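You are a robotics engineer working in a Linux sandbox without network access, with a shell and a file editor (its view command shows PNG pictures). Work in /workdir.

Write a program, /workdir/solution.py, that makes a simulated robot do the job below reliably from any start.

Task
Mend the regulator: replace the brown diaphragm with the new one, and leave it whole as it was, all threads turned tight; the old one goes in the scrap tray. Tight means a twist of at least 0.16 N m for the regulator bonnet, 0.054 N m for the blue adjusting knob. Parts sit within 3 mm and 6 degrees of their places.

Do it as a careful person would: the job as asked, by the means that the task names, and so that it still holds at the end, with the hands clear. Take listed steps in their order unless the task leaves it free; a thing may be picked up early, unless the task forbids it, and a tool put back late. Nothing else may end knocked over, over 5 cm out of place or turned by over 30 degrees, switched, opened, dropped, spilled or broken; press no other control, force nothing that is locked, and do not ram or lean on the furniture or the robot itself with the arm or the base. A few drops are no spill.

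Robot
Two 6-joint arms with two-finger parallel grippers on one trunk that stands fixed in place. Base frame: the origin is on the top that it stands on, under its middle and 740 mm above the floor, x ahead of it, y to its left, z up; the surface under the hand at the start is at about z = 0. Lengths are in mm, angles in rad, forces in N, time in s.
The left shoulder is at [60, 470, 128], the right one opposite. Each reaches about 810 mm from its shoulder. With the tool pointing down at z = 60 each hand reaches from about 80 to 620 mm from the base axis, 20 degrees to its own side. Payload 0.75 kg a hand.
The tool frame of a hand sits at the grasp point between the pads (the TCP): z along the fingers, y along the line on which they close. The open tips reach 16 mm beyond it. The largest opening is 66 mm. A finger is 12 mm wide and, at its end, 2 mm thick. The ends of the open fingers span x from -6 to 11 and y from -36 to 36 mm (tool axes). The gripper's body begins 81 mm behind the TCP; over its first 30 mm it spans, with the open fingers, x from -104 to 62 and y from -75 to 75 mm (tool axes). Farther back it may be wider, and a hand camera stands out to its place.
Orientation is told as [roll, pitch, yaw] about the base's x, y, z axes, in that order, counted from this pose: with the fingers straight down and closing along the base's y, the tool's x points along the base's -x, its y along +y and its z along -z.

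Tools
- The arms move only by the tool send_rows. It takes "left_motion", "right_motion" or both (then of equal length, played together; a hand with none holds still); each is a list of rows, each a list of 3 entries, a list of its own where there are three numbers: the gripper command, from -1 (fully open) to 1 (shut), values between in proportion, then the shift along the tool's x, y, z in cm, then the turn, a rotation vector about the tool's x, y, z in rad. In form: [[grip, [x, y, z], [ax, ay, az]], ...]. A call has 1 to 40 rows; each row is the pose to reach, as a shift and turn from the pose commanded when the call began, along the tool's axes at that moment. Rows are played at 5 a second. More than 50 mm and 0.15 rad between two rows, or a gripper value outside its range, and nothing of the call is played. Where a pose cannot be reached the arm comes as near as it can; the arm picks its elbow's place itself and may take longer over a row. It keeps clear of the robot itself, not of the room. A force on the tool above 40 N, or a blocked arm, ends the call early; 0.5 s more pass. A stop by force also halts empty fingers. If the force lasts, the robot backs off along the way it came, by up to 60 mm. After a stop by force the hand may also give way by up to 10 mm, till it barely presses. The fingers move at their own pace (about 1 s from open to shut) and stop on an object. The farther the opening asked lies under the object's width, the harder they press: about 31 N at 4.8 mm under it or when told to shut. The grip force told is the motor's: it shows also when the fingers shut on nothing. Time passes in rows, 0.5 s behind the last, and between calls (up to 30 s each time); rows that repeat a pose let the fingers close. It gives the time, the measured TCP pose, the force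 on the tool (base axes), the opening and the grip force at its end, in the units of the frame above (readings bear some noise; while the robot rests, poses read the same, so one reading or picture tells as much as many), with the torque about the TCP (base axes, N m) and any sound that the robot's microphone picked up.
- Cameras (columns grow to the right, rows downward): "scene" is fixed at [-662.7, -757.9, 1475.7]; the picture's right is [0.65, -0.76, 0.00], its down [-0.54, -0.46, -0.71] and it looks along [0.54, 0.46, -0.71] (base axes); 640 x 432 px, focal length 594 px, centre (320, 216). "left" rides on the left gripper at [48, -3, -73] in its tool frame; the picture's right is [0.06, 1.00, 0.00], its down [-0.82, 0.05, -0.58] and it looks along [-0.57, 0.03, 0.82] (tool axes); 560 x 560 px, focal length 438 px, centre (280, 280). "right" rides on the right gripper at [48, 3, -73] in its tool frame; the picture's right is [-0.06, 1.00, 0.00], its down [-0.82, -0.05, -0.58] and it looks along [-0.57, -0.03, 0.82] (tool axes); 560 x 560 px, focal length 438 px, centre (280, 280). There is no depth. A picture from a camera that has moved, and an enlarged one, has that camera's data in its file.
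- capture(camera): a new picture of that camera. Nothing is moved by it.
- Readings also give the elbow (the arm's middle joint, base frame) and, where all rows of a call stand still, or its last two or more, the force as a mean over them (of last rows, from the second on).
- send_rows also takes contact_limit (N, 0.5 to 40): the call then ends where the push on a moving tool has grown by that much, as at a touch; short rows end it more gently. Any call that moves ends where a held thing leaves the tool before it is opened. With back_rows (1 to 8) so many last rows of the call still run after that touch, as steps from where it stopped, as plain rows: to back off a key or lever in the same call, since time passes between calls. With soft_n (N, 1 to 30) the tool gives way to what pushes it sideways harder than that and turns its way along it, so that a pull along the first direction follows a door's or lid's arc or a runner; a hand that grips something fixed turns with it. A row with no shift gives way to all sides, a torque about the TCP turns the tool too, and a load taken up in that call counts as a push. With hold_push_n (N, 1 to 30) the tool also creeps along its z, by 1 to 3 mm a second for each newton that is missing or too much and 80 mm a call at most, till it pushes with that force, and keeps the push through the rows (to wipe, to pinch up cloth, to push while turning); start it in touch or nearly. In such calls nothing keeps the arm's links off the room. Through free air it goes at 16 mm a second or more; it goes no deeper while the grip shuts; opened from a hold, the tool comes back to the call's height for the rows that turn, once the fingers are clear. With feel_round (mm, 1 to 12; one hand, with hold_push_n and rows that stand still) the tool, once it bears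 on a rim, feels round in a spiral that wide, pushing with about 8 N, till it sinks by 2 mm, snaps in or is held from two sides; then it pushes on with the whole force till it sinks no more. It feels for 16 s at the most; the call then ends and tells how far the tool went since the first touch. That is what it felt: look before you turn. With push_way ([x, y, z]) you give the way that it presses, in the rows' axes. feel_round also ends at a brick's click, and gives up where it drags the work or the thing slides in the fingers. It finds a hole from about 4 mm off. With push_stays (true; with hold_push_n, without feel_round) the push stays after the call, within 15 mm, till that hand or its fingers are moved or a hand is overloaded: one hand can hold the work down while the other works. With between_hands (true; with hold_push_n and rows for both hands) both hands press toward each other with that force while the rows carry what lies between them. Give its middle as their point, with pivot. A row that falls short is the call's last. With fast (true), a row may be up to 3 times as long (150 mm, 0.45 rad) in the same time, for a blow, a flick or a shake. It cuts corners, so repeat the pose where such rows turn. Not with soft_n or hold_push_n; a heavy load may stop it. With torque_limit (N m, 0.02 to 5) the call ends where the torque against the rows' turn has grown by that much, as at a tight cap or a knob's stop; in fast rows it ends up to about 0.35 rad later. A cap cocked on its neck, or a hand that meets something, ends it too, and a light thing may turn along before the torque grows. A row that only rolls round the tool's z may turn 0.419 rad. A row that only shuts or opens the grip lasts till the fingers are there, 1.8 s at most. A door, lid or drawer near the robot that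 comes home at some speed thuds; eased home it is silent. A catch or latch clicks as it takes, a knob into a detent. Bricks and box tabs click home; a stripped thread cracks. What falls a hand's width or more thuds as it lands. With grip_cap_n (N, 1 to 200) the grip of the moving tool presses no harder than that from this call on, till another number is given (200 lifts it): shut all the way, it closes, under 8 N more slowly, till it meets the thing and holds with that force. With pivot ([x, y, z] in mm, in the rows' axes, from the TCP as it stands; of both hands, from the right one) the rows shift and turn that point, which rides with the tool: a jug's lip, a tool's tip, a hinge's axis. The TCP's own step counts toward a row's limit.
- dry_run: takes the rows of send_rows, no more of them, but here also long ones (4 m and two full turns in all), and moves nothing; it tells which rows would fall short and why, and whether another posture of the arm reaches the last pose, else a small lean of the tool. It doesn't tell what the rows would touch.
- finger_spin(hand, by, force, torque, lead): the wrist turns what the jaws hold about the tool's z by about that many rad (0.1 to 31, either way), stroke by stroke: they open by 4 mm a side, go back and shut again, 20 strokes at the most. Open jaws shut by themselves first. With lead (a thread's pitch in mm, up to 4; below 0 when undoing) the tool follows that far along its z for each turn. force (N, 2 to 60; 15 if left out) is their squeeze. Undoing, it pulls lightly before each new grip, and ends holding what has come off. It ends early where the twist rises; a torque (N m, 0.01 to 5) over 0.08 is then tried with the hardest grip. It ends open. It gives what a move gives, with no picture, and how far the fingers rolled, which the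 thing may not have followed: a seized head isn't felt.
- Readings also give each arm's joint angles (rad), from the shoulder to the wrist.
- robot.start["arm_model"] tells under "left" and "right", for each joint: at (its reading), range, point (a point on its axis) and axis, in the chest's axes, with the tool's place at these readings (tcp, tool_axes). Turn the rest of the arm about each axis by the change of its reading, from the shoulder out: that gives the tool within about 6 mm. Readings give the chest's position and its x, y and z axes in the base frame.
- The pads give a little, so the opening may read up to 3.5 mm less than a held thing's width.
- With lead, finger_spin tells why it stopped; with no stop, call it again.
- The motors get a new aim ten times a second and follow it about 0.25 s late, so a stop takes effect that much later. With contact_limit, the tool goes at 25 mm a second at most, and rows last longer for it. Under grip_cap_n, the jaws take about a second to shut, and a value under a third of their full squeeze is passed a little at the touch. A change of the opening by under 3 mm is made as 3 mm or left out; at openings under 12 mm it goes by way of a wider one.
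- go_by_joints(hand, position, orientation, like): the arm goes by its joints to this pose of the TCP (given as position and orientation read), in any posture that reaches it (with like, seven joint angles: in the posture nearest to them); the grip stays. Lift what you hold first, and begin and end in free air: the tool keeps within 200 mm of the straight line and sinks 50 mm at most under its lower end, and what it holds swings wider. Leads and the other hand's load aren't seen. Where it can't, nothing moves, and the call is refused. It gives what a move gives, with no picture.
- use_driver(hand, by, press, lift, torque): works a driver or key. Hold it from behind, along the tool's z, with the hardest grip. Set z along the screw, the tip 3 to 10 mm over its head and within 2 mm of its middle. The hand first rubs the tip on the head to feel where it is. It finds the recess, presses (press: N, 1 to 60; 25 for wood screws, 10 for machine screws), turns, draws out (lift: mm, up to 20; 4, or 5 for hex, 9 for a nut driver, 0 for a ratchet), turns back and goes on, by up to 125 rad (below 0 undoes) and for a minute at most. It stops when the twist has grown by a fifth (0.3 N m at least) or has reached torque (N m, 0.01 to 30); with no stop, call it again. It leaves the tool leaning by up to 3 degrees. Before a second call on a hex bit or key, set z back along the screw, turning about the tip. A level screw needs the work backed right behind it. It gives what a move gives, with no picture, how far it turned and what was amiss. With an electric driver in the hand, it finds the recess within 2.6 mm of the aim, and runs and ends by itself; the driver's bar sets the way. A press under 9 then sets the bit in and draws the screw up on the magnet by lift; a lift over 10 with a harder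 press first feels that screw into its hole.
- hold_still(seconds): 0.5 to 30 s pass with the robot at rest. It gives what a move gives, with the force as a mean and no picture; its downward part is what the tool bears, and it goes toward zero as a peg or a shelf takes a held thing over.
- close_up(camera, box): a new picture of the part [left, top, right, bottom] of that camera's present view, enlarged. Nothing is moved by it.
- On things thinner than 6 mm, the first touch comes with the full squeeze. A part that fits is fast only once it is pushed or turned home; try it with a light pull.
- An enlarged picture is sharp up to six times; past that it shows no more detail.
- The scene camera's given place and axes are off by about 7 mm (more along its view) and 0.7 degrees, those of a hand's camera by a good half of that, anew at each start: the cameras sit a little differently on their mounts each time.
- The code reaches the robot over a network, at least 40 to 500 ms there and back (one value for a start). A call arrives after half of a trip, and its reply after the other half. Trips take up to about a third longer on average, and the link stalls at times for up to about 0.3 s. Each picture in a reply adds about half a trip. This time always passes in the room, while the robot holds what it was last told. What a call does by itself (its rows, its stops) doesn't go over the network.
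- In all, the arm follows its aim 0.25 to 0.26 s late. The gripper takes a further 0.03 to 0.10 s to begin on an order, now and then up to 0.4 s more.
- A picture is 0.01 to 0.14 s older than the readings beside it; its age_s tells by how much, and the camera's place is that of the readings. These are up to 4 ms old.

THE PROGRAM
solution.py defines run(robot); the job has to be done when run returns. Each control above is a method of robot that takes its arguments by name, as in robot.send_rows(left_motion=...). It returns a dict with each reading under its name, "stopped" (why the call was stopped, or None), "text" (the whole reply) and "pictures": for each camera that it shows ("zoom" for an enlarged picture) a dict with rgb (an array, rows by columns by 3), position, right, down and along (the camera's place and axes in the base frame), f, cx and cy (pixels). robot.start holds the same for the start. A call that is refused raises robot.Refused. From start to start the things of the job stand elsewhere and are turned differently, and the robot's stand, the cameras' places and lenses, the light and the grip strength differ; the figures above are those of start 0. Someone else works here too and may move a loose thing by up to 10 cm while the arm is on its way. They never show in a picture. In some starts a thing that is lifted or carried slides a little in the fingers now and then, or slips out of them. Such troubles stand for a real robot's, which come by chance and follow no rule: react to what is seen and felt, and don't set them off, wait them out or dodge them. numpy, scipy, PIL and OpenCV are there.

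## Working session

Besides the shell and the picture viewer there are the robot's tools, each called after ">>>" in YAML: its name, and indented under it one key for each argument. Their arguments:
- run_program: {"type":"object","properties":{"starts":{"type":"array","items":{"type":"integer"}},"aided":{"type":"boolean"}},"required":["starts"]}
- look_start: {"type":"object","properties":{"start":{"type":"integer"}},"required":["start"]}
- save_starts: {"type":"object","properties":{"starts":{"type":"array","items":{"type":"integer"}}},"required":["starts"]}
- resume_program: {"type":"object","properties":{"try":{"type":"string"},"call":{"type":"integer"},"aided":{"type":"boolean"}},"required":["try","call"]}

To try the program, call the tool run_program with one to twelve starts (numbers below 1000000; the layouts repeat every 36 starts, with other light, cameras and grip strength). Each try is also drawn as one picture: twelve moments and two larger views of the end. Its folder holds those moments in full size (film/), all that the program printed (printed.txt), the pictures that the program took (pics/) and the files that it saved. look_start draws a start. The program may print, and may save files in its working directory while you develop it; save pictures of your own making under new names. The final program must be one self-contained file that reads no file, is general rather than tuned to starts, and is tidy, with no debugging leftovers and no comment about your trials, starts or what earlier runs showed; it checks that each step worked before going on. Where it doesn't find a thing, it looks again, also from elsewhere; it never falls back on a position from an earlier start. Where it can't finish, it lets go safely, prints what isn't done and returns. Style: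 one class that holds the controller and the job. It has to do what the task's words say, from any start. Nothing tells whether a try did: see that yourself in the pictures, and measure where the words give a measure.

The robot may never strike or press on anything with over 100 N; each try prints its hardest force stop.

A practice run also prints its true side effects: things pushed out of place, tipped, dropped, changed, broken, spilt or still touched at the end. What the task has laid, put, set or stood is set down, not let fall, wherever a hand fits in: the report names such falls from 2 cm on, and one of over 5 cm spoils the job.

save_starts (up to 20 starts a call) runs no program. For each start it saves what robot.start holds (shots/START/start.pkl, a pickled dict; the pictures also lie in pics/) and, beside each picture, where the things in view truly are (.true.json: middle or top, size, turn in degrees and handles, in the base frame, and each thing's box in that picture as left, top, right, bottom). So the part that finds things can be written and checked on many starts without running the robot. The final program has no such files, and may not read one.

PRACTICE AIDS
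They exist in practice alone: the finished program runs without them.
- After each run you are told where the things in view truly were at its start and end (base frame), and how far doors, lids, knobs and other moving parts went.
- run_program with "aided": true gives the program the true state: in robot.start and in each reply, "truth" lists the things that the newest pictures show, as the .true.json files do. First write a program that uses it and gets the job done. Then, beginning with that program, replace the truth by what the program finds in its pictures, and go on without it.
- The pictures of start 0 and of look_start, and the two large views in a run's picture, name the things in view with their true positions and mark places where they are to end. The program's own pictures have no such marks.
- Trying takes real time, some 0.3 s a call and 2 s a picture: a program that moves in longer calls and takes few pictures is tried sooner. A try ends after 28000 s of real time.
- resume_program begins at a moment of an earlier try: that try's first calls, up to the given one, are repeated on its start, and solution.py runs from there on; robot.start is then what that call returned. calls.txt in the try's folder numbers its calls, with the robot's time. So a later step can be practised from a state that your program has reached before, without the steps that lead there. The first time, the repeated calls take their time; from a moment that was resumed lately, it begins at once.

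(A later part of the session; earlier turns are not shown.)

View /workdir/v/a.jpg

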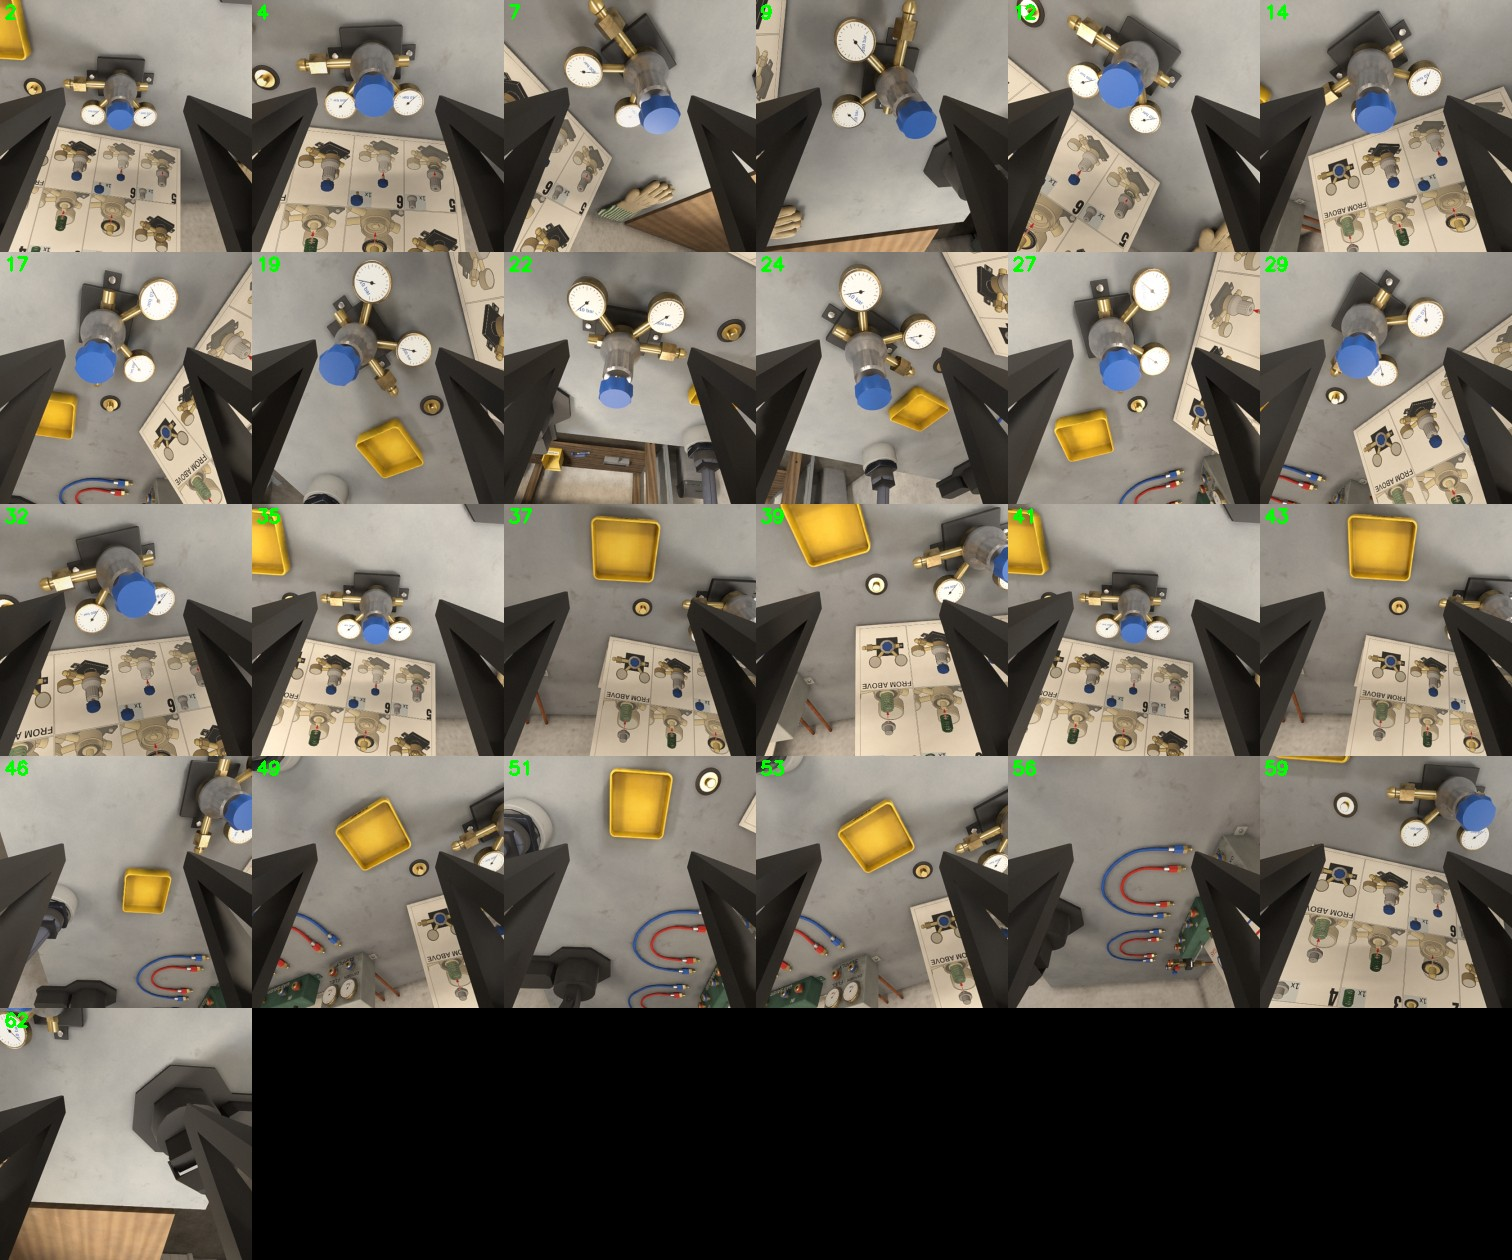

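```bash
cd /workdir && wc -l main.py hook.py && sed -n 1,330p main.py
```

```text
 1135 main.py
   66 hook.py
 1201 total
"""Replace the diaphragm of a pressure regulator, working with the left hand.

Lengths are in mm and angles in rad. Poses are 4 x 4 matrices in the base frame; a part's
own frame has its origin in the middle of its foot and z along its axis.
"""
import itertools
from functools import partial
from types import SimpleNamespace as Record

import cv2
import numpy as np
from numpy.linalg import inv, norm
from scipy.ndimage import distance_transform_edt, map_coordinates, maximum_filter
from scipy.optimize import least_squares
from scipy.spatial.transform import Rotation

UP = np.array([0.0, 0.0, 1.0])
DOWN = np.diag([-1.0, 1.0, -1.0])


# ---------------------------------------------------------------- geometry

def unit(vectors):
    return vectors / norm(vectors, axis=-1, keepdims=True)


def turn(vector):
    return cv2.Rodrigues(np.array(vector, float))[0]


def pose(position=(0, 0, 0), rotation=np.eye(3)):
    frame = np.eye(4)
    frame[:3, :3], frame[:3, 3] = rotation, position
    return frame


def upright(position, yaw=0.0):
    return pose(position, turn(yaw * UP))


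def raised(frame, height):
    return pose(height * UP) @ frame


def apply(frame, points):
    return np.asarray(points, float) @ frame[:3, :3].T + frame[:3, 3]


def difference(goal, frame):
    """Shift and rotation vector that lead from a frame to a goal."""
    rotation = Rotation.from_matrix(goal[:3, :3] @ frame[:3, :3].T)
    return np.r_[goal[:3, 3] - frame[:3, 3], rotation.as_rotvec()]


def bearing(vector):
    return np.arctan2(vector[1], vector[0])


def tilt(frame):
    return np.arccos(min(1.0, abs(frame[2, 2])))


def apart(first, second):
    """Level distance between two poses."""
    return norm(first[:2, 3] - second[:2, 3])


def read_pose(reply, side='left'):
    rotation = Rotation.from_euler('xyz', reply[side + '_orientation']).as_matrix()
    return pose(reply[side + '_position'], rotation @ DOWN)


def camera_pose(picture):
    axes = np.c_[picture['right'], picture['down'], picture['along']]
    return pose(picture['position'], Rotation.from_matrix(axes).as_matrix())


# ---------------------------------------------------------------- what things look like
# An outline lists points on a thing's edges as seen from an eye: each with its tangent,
# the colour plane that is high on its left, and by how much the real edge may stray.

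def segment(start, end, count, plane, slack=0.0):
    points = np.linspace(start, end, count)
    tangents = np.tile(unit(points[-1] - points[0]), (count, 1))
    return points, tangents, [plane] * count, [slack] * count


def arc(radius, centre, middle, span, count, plane, sense=1, slack=0.0):
    angles = middle + span * (np.arange(count) * 2 + 1 - count) / count
    spokes = np.c_[np.cos(angles), np.sin(angles), np.zeros(count)]
    return centre + radius * spokes, sense * np.cross(UP, spokes), [plane] * count, [slack] * count


def flanks(eye, radius, low, high, count, plane, slack=0.0):
    half = np.arccos(radius / max(radius, norm(eye[:2])))
    lines = []
    for side in (-1, 1):
        foot = turn((bearing(eye) + side * half) * UP) @ [radius, 0, 0]
        lines.append(segment(*(foot + low * UP, foot + high * UP)[::side], count, plane, slack))
    return lines


def join(edges):
    return [np.concatenate(column) for column in zip(*edges)]


def diaphragm_outline(eye, rubber, sense):
    near, far = bearing(eye), bearing(-eye)
    return join([arc(15.15, 3.0 * UP, near, 2.3, 40, *sense),
                 arc(21.9, -0.2 * UP, near, 1.55, 30, rubber),
                 arc(21.9, 1.2 * UP, far, 1.55, 30, rubber)])


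def spring_outline(eye):
    near = bearing(eye)
    return join([arc(12.75, 1.3 * UP, near, 1.3, 30, 'green'),
                 arc(13.2, 31.6 * UP, near, 1.2, 26, 'green', -1),
                 *flanks(eye, 12.85, 5, 28, 10, 'green', 0.2)])


def bonnet_outline(eye):
    near, far = bearing(eye), bearing(-eye)
    return join([arc(17.95, 100.1 * UP, far, 1.3, 40, 'blue'),
                 arc(19.6, 82 * UP, near, 1.1, 16, 'blue', slack=1.2),
                 *flanks(eye, 20.3, 84, 95, 5, 'blue', 0.8),
                 arc(29.6, 1.2 * UP, near, 1.1, 22, 'dark', -1)])


def gauge_outline(eye, centre=np.zeros(3)):
    return join([arc(22.1, centre, 0, np.pi, 36, 'white')])


def regulator_outline(eye):
    """The gauges' faces, the base plate and its lugs, less what the body hides."""
    edges = [gauge_outline(eye, centre) for centre in GAUGES]
    for side, (start, end, count, top, bevel) in itertools.product((-1, 1), PLATE):
        start, end = side * np.array([[*start, 0.0], [*end, 0.0]])
        out = np.cross(unit(end - start), UP)
        beyond = (eye - start) @ out
        wall = np.interp(beyond / eye[2], [0.1, 0.2], [0.4 * top, 0.7])
        shift = bevel * (unit(out * eye[2] - beyond * UP) - out)
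        shift += UP * (wall + bevel if beyond > 0 else top - bevel)
        edges.append(segment(start + shift, end + shift, count, 'dark'))
    outline = join(edges)
    rays = outline[0] - eye
    along = (BODY[:, 2] - eye[2]) / rays[:, 2:]
    miss = norm(eye[:2] + rays[:, None, :2] * along[..., None] - BODY[:, :2], axis=2)
    hidden = ((along > 0) & (along < 1) & (miss < BODY[:, 3])).any(1)
    return [column[~hidden] for column in outline]


def finger_corners(gap, side):
    return FINGER * [1, side, 1] + [0, side * gap / 2, 0]


def finger_outline(eye, gap):
    edges = []
    for side, (first, count) in itertools.product((-1, 1), ((0, 20), (2, 10), (3, 24))):
        start, end = finger_corners(gap, side)[first:first + 2] - TIPS
        ends = (0.9 * start + 0.1 * end, 0.1 * start + 0.9 * end)
        edges.append(segment(*ends[::side], count, 'dark'))
    return join(edges)


# The regulator: gauge faces, plate edges (from, to, points, height, bevel), and its bulk as
# level discs (x, y, z, radius).
GAUGES = np.array([[62.07, -52.05, 51.5], [62.07, 52.05, 51.5]])
PLATE = [((40, -41), (40, 41), 24, 11.7, 1.5), ((36, 45), (16, 45), 8, 11.7, 1.5),
         ((-16, 45), (-36, 45), 8, 11.7, 1.5), ((12, 50), (12, 64), 6, 3.2, 0),
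         ((-12, 64), (-12, 50), 6, 3.2, 0), ((9, 66.9), (-9, 66.9), 7, 3.2, 0)]
BODY = np.array(
    [(0, 0, z, 31 if z < 80 else 22.5) for z in range(15, 153, 8)]
    + [(0, y, z, 15 if y < -60 else 9) for y in range(-106, 52, 7) for z in (33, 40, 47)]
    + [(*gauge[:2] * share, 40, 7) for gauge in GAUGES for share in np.arange(0.35, 0.75, 0.06)]
    + [(*gauge[:2], z, 26) for gauge in GAUGES for z in (32, 40, 48)], float)

# The loose parts. pinch: where the pads take hold; width: the jaws' gap there; seat: height of
# the foot in the regulator; entry: where it first has to fit; play: how well; drop: where it
# is let go.
NEW = Record(name='new diaphragm', radius=22, height=18, pinch=12.5, width=14, opening=34,
             squeeze=15, seat=57, entry=62, play=0.35, drop=59.5,
             outline=partial(diaphragm_outline, rubber='black', sense=('brass', 1)))
OLD = Record(**{**vars(NEW), 'name': 'brown diaphragm',
                'outline': partial(diaphragm_outline, rubber='brown', sense=('brown', -1))})
SPRING = Record(name='spring', radius=13, height=46, pinch=14, width=26, opening=46,
                squeeze=12, seat=61, entry=62, play=0.5, drop=61, outline=spring_outline)
BONNET = Record(name='bonnet', radius=30, height=100, pinch=43, width=39, opening=60,
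                squeeze=200, seat=56, entry=62, play=0.5, drop=56, outline=bonnet_outline)
TRAY = Record(name='scrap tray', radius=70, height=30, floor=4)

# The threads. pinch and top are heights over the table with the regulator closed; twist is the
# torque reading to turn up to, and least the reading that still proves the thread tight.
PITCH = 1.5
KNOB_THREAD = Record(name='knob', pinch=137, turns=2, brake=0.06, twist=0.2, least=0.14)
BONNET_THREAD = Record(name='bonnet', pinch=97, turns=3.4, brake=0.12, twist=0.28, least=0.23)

# The hand, in the tool frame: a finger's corners, the tips, the middle of the pads, and points
# on the hull of fingers, camera and body.
FINGER = np.array([[13.5, 11.4, -10], [8.4, -0.4, 16], [6, 0, 16], [-2.1, -0.1, 16],
                   [-22.4, 5.6, -40]])
TIPS = np.array([0.0, 0.0, 16.0])
PADS = np.array([0.0, 0.0, 10.0])
HULL = np.array([(0, y, 16) for y in (-30, 0, 30)]
                + [(x, y, -35) for x in (-20, 20) for y in (-55, 0, 55)]
                + [(x, y, -55) for x in (45, 75) for y in (-25, 25)]
                + [(x, y, -81) for x in (-104, -60, -20, 20, 62) for y in (-75, -35, 0, 35, 75)])
GAZE = unit(np.array([-0.37, 0.0, 0.93]))

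# The arm: its moving joints, and half the lag of each behind its command, which friction causes.
JOINTS = [0, 1, 3, 4, 5, 6]
FRICTION = np.array([2, 10, 10, 4.5, 5.5, 2.5]) / 1000

# Survey stations (x, y, yaw) that between them show all the table the left hand can reach.
SAFE_HEIGHT = 300
STATIONS = [(190, 270, 0), (190, 60, 0), (160, 280, -np.pi / 2), (200, 90, -np.pi / 2),
            (280, 0, -np.pi / 2), (300, 170, 0), (190, 330, np.pi / 2)]
MAP_CORNER, MAP_CELL, MAP_SIZE = np.array([-150.0, -350.0, 0.0]), 2.0, (400, 450)


class RegulatorRepair:
    """Drives the left arm by sight and carries out the repair."""

    def __init__(self, robot):
        start = robot.start
        self.robot = robot
        self.model = start['arm_model']['left']
        self.chest = pose(start['chest position'], np.transpose(start['chest axes']))
        self.shoulder = apply(self.chest, self.model['point'][1])
        self.offsets = np.zeros(6)
        self.lag = np.outer([-1, 1], FRICTION) + [0, -0.005, 0, 0, 0, 0]
        self.aim = read_pose(start)
        self.grip = -1.0
        self.mount = self.read_mount = inv(self.aim) @ camera_pose(start['pictures']['left'])
        self.gain = np.ones(3, np.float32)
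        self.table = np.zeros(MAP_SIZE[::-1])
        self.regulator = None
        self.places = {}
        self.held = self.in_hand = None
        self.note(start)

    # ------------------------------------------------------------ kinematics

    def chain(self, joints):
        """The tool's pose at these joint angles, and its Jacobian."""
        frame, axes, points = self.chest, [], []
        for angle, index in zip(joints, JOINTS):
            axis, point = unit(np.array(self.model['axis'][index])), self.model['point'][index]
            axes.append(frame[:3, :3] @ axis)
            points.append(apply(frame, point))
            rotation = turn(axis * (angle - self.model['at'][index]))
            frame = frame @ pose(point - rotation @ point, rotation)
        u, _, v = np.linalg.svd(np.transpose(self.model['tool_axes']))
        tool = frame @ pose(self.model['tcp'], u @ v)
        return tool, np.c_[np.cross(axes, tool[:3, 3] - points), axes].T

    def solve(self, goal, joints):
        """The joint angles, near these, that put the tool at the goal."""
        for _ in range(40):
            tool, jacobian = self.chain(joints)
            step = np.linalg.lstsq(jacobian, difference(goal, tool), rcond=None)[0]
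            joints = joints + step / max(1.0, abs(step).max() / 0.3)
            if abs(step).max() < 1e-5:
                break
        return joints

    def posture(self, goal):
        """True joint angles for a goal, or None where it is not comfortably in reach."""
        waist = -bearing(goal[:3, 3] - self.shoulder)
        roll = (waist + bearing(-goal[:3, 0]) + np.pi) % (2 * np.pi) - np.pi
        joints = self.solve(goal, np.array([waist, 0.0, 1.5, 0.0, 1.5, roll]))
        low, high = np.array(self.model['range'])[JOINTS].T
        margin = np.array([0.1, 0.1, 0.3, 0.1, 0.06, 0.1])
        inside = (joints > low + margin).all() and (joints < high - margin).all()
        return joints if inside and norm(difference(goal, self.chain(joints)[0])) < 0.1 else None

    @property
    def tool(self):
        return self.chain(self.joints + self.offsets)[0]

    def leaning(self, point, yaw, lean):
        """The tool at a point, its fingers leaning from straight down away from the shoulder."""
        outward = unit((point - self.shoulder) * [1, 1, 0])
        return pose(point, turn(lean * np.cross(outward, UP)) @ turn(yaw * UP) @ DOWN)

    def stance(self, point, yaw):
        """The most upright pose in which the tool reaches a point, or None."""
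        poses = (self.leaning(np.array(point, float), yaw, lean) for lean in np.arange(0, 0.8, 0.07))
        return next((frame for frame in poses if self.posture(frame) is not None), None)

    # ------------------------------------------------------------ motion

    def note(self, reply):
        self.reply = reply
        self.joints = self.solve(read_pose(reply), np.take(reply['left_joint angles'], JOINTS))

    def play(self, steps, **options):
        """Send rows (shift and turn from the commanded pose); True if all were played."""
        rows = [[self.grip, (step[:3] / 10).tolist(), step[3:].tolist()] for step in steps]
        self.note(self.robot.send_rows(left_motion=rows, **options))
        self.aim = self.aim @ pose(steps[-1][:3], turn(steps[-1][3:]))
        if self.reply['stopped'] or 'as far as' in self.reply['text']:
            self.aim = read_pose(self.reply)
            return False
        return True

    def follow(self, path, moving, learn=True):
        """Lead the joints along a path, each command ahead by the lag that its joint will have."""
        resting = np.clip(self.solve(self.aim, self.joints) - self.joints, *self.lag)
        resting = 0.7 * resting + 0.3 * self.lag.mean(0)
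        path = np.where(moving, path, self.joints)
        way = np.sign(np.diff(path, axis=0, prepend=[self.joints]))
        commands = path + np.select([way > 0, way < 0], self.lag[::-1], resting)
        for first in range(0, len(commands), 24):
            steps = [difference(inv(self.aim) @ self.chain(command)[0], np.eye(4))
                     for command in commands[first:first + 24]]
            if not self.play(steps):
                return False
        if learn:
            rising, falling = way[-1] > 0, way[-1] < 0
            surprise = commands[-1] - self.joints - np.where(rising, *self.lag[::-1])
            self.lag += 0.7 * surprise * (np.array([falling, rising]) * 0.6 + 0.4) * abs(way[-1])
            half = np.clip(np.diff(self.lag, axis=0)[0] / 2, 0.4 * FRICTION, 1.8 * FRICTION)
            middle = np.where(rising, self.lag[1] - half, self.lag[0] + half)
            self.lag = middle + np.outer([-1, 1], half)
        return True

    def move(self, goal, pace=25.0):
        """Take the tool to a goal on a straight line, easing in and out."""
        start, here = self.joints + self.offsets, self.tool[:3, 3]
        end = None if goal is None else self.posture(goal)
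```

```bash
cd /workdir && cat hook.py mk.sh dbg.sh ld.py pics.py; sh dbg.sh 024 40 64
```

```text
# ======== development hooks (not part of the final program) ========
import pickle as _pk, time as _tm, traceback as _tb
np.set_printoptions(suppress=True, precision=2, linewidth=220)
class Logged:
    def __init__(s,robot):
        s._r=robot; s.start=robot.start; s.Refused=robot.Refused; s.log=[('start',{},s._strip(robot.start))]; s.truth={}
    def _strip(s,rep):
        o=dict(rep); o['pictures']={c:{**{k:v for k,v in p.items() if k!='rgb'},'png':cv2.imencode('.png',p['rgb'][:,:,::-1])[1]} for c,p in rep.get('pictures',{}).items()}
        return o
    def __getattr__(s,n):
        f=getattr(s._r,n)
        def g(**kw):
            rep=f(**kw); s.log.append((n,kw,s._strip(rep)))
            x=' | '.join(l for l in rep['text'].split('\n') if not l.startswith(('t:','left_','right_','chest','left joints','right joints')))
            if n not in('capture','close_up') and (x.strip() or rep.get('stopped')): _p('!!',rep.get('stopped'),x[:300])
            for t in rep.get('truth',[]):
                if 'centre' in t and any(k in t['name'] for k in('diaph','bonnet','knob','spring','tray','leaflet')):
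                    k=(t['centre'],t.get('tilt'))
                    if s.truth.get(t['name'])!=k: s.truth[t['name']]=k;_p('   TRUE',t['name'],t['centre'],'tilt',t.get('tilt'),t.get('foot_top_z'))
            return rep
        return g
_D=Record(f=None,depth=0,robot=None)
def _p(*a):
    if _D.f: print('%4d'%(len(_D.robot.log)-1),' '*_D.depth,*a,file=_D.f,flush=True)
def _s(x):
    if isinstance(x,np.ndarray) and x.shape==(4,4): return '<%s t%.1f y%.0f>'%(x[:3,3].round(1),np.degrees(tilt(x)),np.degrees(bearing(x[:3,0]*np.sign(x[2,2]))))
    if isinstance(x,Record):
        if hasattr(x,'name'): return x.name
        if hasattr(x,'share'): return 'fit(%s %d %.2f)'%(_s(x.pose),x.hits,x.share)
        return 'view'
    if isinstance(x,(tuple,list)): return '('+','.join(map(_s,x))+')'
    if isinstance(x,(float,np.floating)): return '%.2f'%x
    if callable(x): return getattr(x,'__name__','f')
    return str(x)
def _wrap(name,big):
    f=getattr(RegulatorRepair,name)
    def g(self,*a,**k):
        if big: _p('>',name,*map(_s,a),'t=%s'%self.reply['t'])
        n=len(_D.robot.log);_D.depth+=1
        try: r=f(self,*a,**k)
        finally: _D.depth-=1
        x=''
        if name in('settle','move','creep'):
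            if name=='settle' and len(_D.robot.log)==n and k.get('tries')==0: return r
            x='n=%d at %s'%(len(_D.robot.log)-n,_s(self.tool))
            if name!='creep' and a[0] is not None: x+=' err %s'%difference(a[0],self.tool)[:3].round(1)
            x+=' F%s'%self.reply['left_wrist_force']
        if name=='inspect' and self.held: x='in_hand %s axis %s place %s'%(self.in_hand[:3,3],np.degrees(self.in_hand[:2,2]).round(1),_s(self.places[self.held.name]))
        if name=='shut': x='gap %s force %s'%(self.reply['left_finger_gap'],self.reply['left_gripper_force'])
        if name=='roll': x='q6 %.2f T%s F%s %s'%(self.joints[5],self.reply['left_ft_torque'],self.reply['left_wrist_force'],_s(self.tool))
        if name=='calibrate': x='offsets %s mount %s reg %s gain %s lag %s'%(np.degrees(self.offsets),difference(self.mount,self.read_mount)*[1,1,1,57,57,57],_s(self.regulator),self.gain,(self.lag*1e3).round(0).tolist())
        if name=='fit': _p('  fit',getattr(a[1],'__name__','part')[:6],_s(r));return r
        _p('<' if big else ' ',name,*([] if big or name in('move','settle') else map(_s,a)),'->',_s(r),x)
        return r
    setattr(RegulatorRepair,name,g)
for _n in 'find_regulator calibrate search relocate pick set_down park discard install bring tighten unscrew release back_off_knob remove_bonnet withdraw'.split(): _wrap(_n,True)
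for _n in 'move settle creep roll shut detect inspect spot_regulator site bare_spot grasp_pose knob_height over_tray fit find_fingertips'.split(): _wrap(_n,False)
def run(robot,out='dbg.txt'):
    _D.robot=robot=Logged(robot);_D.f=open(out,'w');_D.job=job=RegulatorRepair(robot);t=_tm.process_time()
    try: job.run()
    except Exception: _tb.print_exc();_p(_tb.format_exc())
    finally:
        print('calls',len(robot.log),'t',job.reply['t'],'cpu %.0f'%(_tm.process_time()-t))
        if out=='dbg.txt': _pk.dump(robot.log,open('log.pkl','wb'))
cd /workdir; cat main.py hook.py > solution.py; python3 -c "import solution"
# usage: dbg.sh run from to [fit]
d=$(ls -d /workdir/runs/$1* | tail -1); awk -v a=${2:-0} -v b=${3:-99999} '$1>=a && $1<=b' $d/dbg.txt | (if [ -z "$4" ]; then grep -v '  fit '; else cat; fi) | cut -c1-230
import pickle,numpy as np,cv2,glob
def load(d):
    L=pickle.load(open(d+'/log.pkl','rb'))
    for n,kw,rep in L:
        for c,p in rep['pictures'].items(): p['rgb']=cv2.imdecode(p['png'],1)[:,:,::-1].copy()
    return L
STD=('t:','left_','right_','chest','left joints','right joints')
def extra(rep): return ' | '.join(l for l in rep['text'].split('\n') if not l.startswith(STD))
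import sys,glob
from ld import *
from mont import mont
d=sys.argv[1] if sys.argv[1]!='last' else sorted(glob.glob('runs/*'))[-1]
L=load(d)
ims=[(i,list(r['pictures'].values())[0]['rgb'][:,:,::-1].copy()) for i,(n,k,r) in enumerate(L) if n in('capture','close_up')]
sc=float(sys.argv[2]);cols=int(sys.argv[3])
if len(sys.argv)>4: ims=eval('ims'+sys.argv[4]) if sys.argv[4][0]=='[' else [m for m in ims if m[0] in eval(sys.argv[4]+',')]
o=[]
for i,m in ims:
    m=cv2.resize(m,None,fx=sc,fy=sc,interpolation=cv2.INTER_AREA if sc<1 else cv2.INTER_CUBIC);cv2.putText(m,str(i),(4,18),0,.6,(0,255,0),2);o.append(m)
cv2.imwrite('v/a.jpg',mont(o,cols),[1,90]);print(len(o))
  40     move -> True n=1 at <[188.8 270.  301.5] t0.7 y0> err [ 1.2  0.  -1.5] F[4.7, -7.5, 5.4]
  41     detect view scrap tray <[289.6 264.1   0. ] t0.0 y0> 220 -> None 
  42     move -> True n=1 at <[191.6  60.6 300.5] t0.3 y0> err [-1.6 -0.6 -0.5] F[-4.6, 15.5, -11.4]
  43     detect view scrap tray <[292.5  57.9   0. ] t0.0 y0> 220 -> None 
  45     move -> True n=2 at <[159.7 280.  300.6] t0.2 y-90> err [ 0.3 -0.  -0.6] F[2.2, -7.3, 5.1]
  46     detect view scrap tray <[157.9 180.5  -0. ] t0.0 y0> 220 -> <[225.9  46.5   0. ] t0.0 y0> 
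  48     move -> True n=2 at <[148.2 103.4 292. ] t0.5 y-34> err [ 0.5 -0.8 -0.9] F[-2.7, 12.2, -9.7]
  49     detect view scrap tray <[225.9  46.5   0. ] t0.0 y0> 40 -> None 
  50     move -> True n=1 at <[201.5  89.5 300.4] t0.1 y-90> err [-1.5  0.5 -0.4] F[-4.9, 13.3, -9.3]
  51     detect view scrap tray <[200.8  -9.2   0. ] t0.0 y0> 220 -> <[224.8  50.8   0. ] t0.0 y0> 
  52     move -> True n=1 at <[147.9 105.5 286.6] t0.6 y-34> err [-0.3  1.4  4.5] F[4.3, -13.8, 7.7]
  53     detect view scrap tray <[224.8  50.8   0. ] t0.0 y0> 40 -> None 
  55     move -> True n=2 at <[281.1  -0.4 301.2] t12.2 y-91> err [-1.1  0.4 -1.2] F[-8.1, 16.2, -11.1]
  56     detect view scrap tray <[ 307.9 -172.8    0. ] t0.0 y0> 220 -> None 
  58     move -> True n=2 at <[299.6 168.6 295.9] t0.5 y0> err [0.4 1.4 4.1] F[7.7, -10.2, 3.8]
  59     detect view scrap tray <[394.3 167.    0. ] t0.0 y0> 220 -> None 
  61     move -> True n=2 at <[187.8 331.5 300.9] t1.1 y90> err [ 2.2 -1.5 -0.9] F[4.7, -4.9, 6.1]
  62     detect view scrap tray <[194.4 425.    0. ] t0.0 y0> 220 -> None 
  62  > withdraw t=154.7
  63  < withdraw -> None 
```

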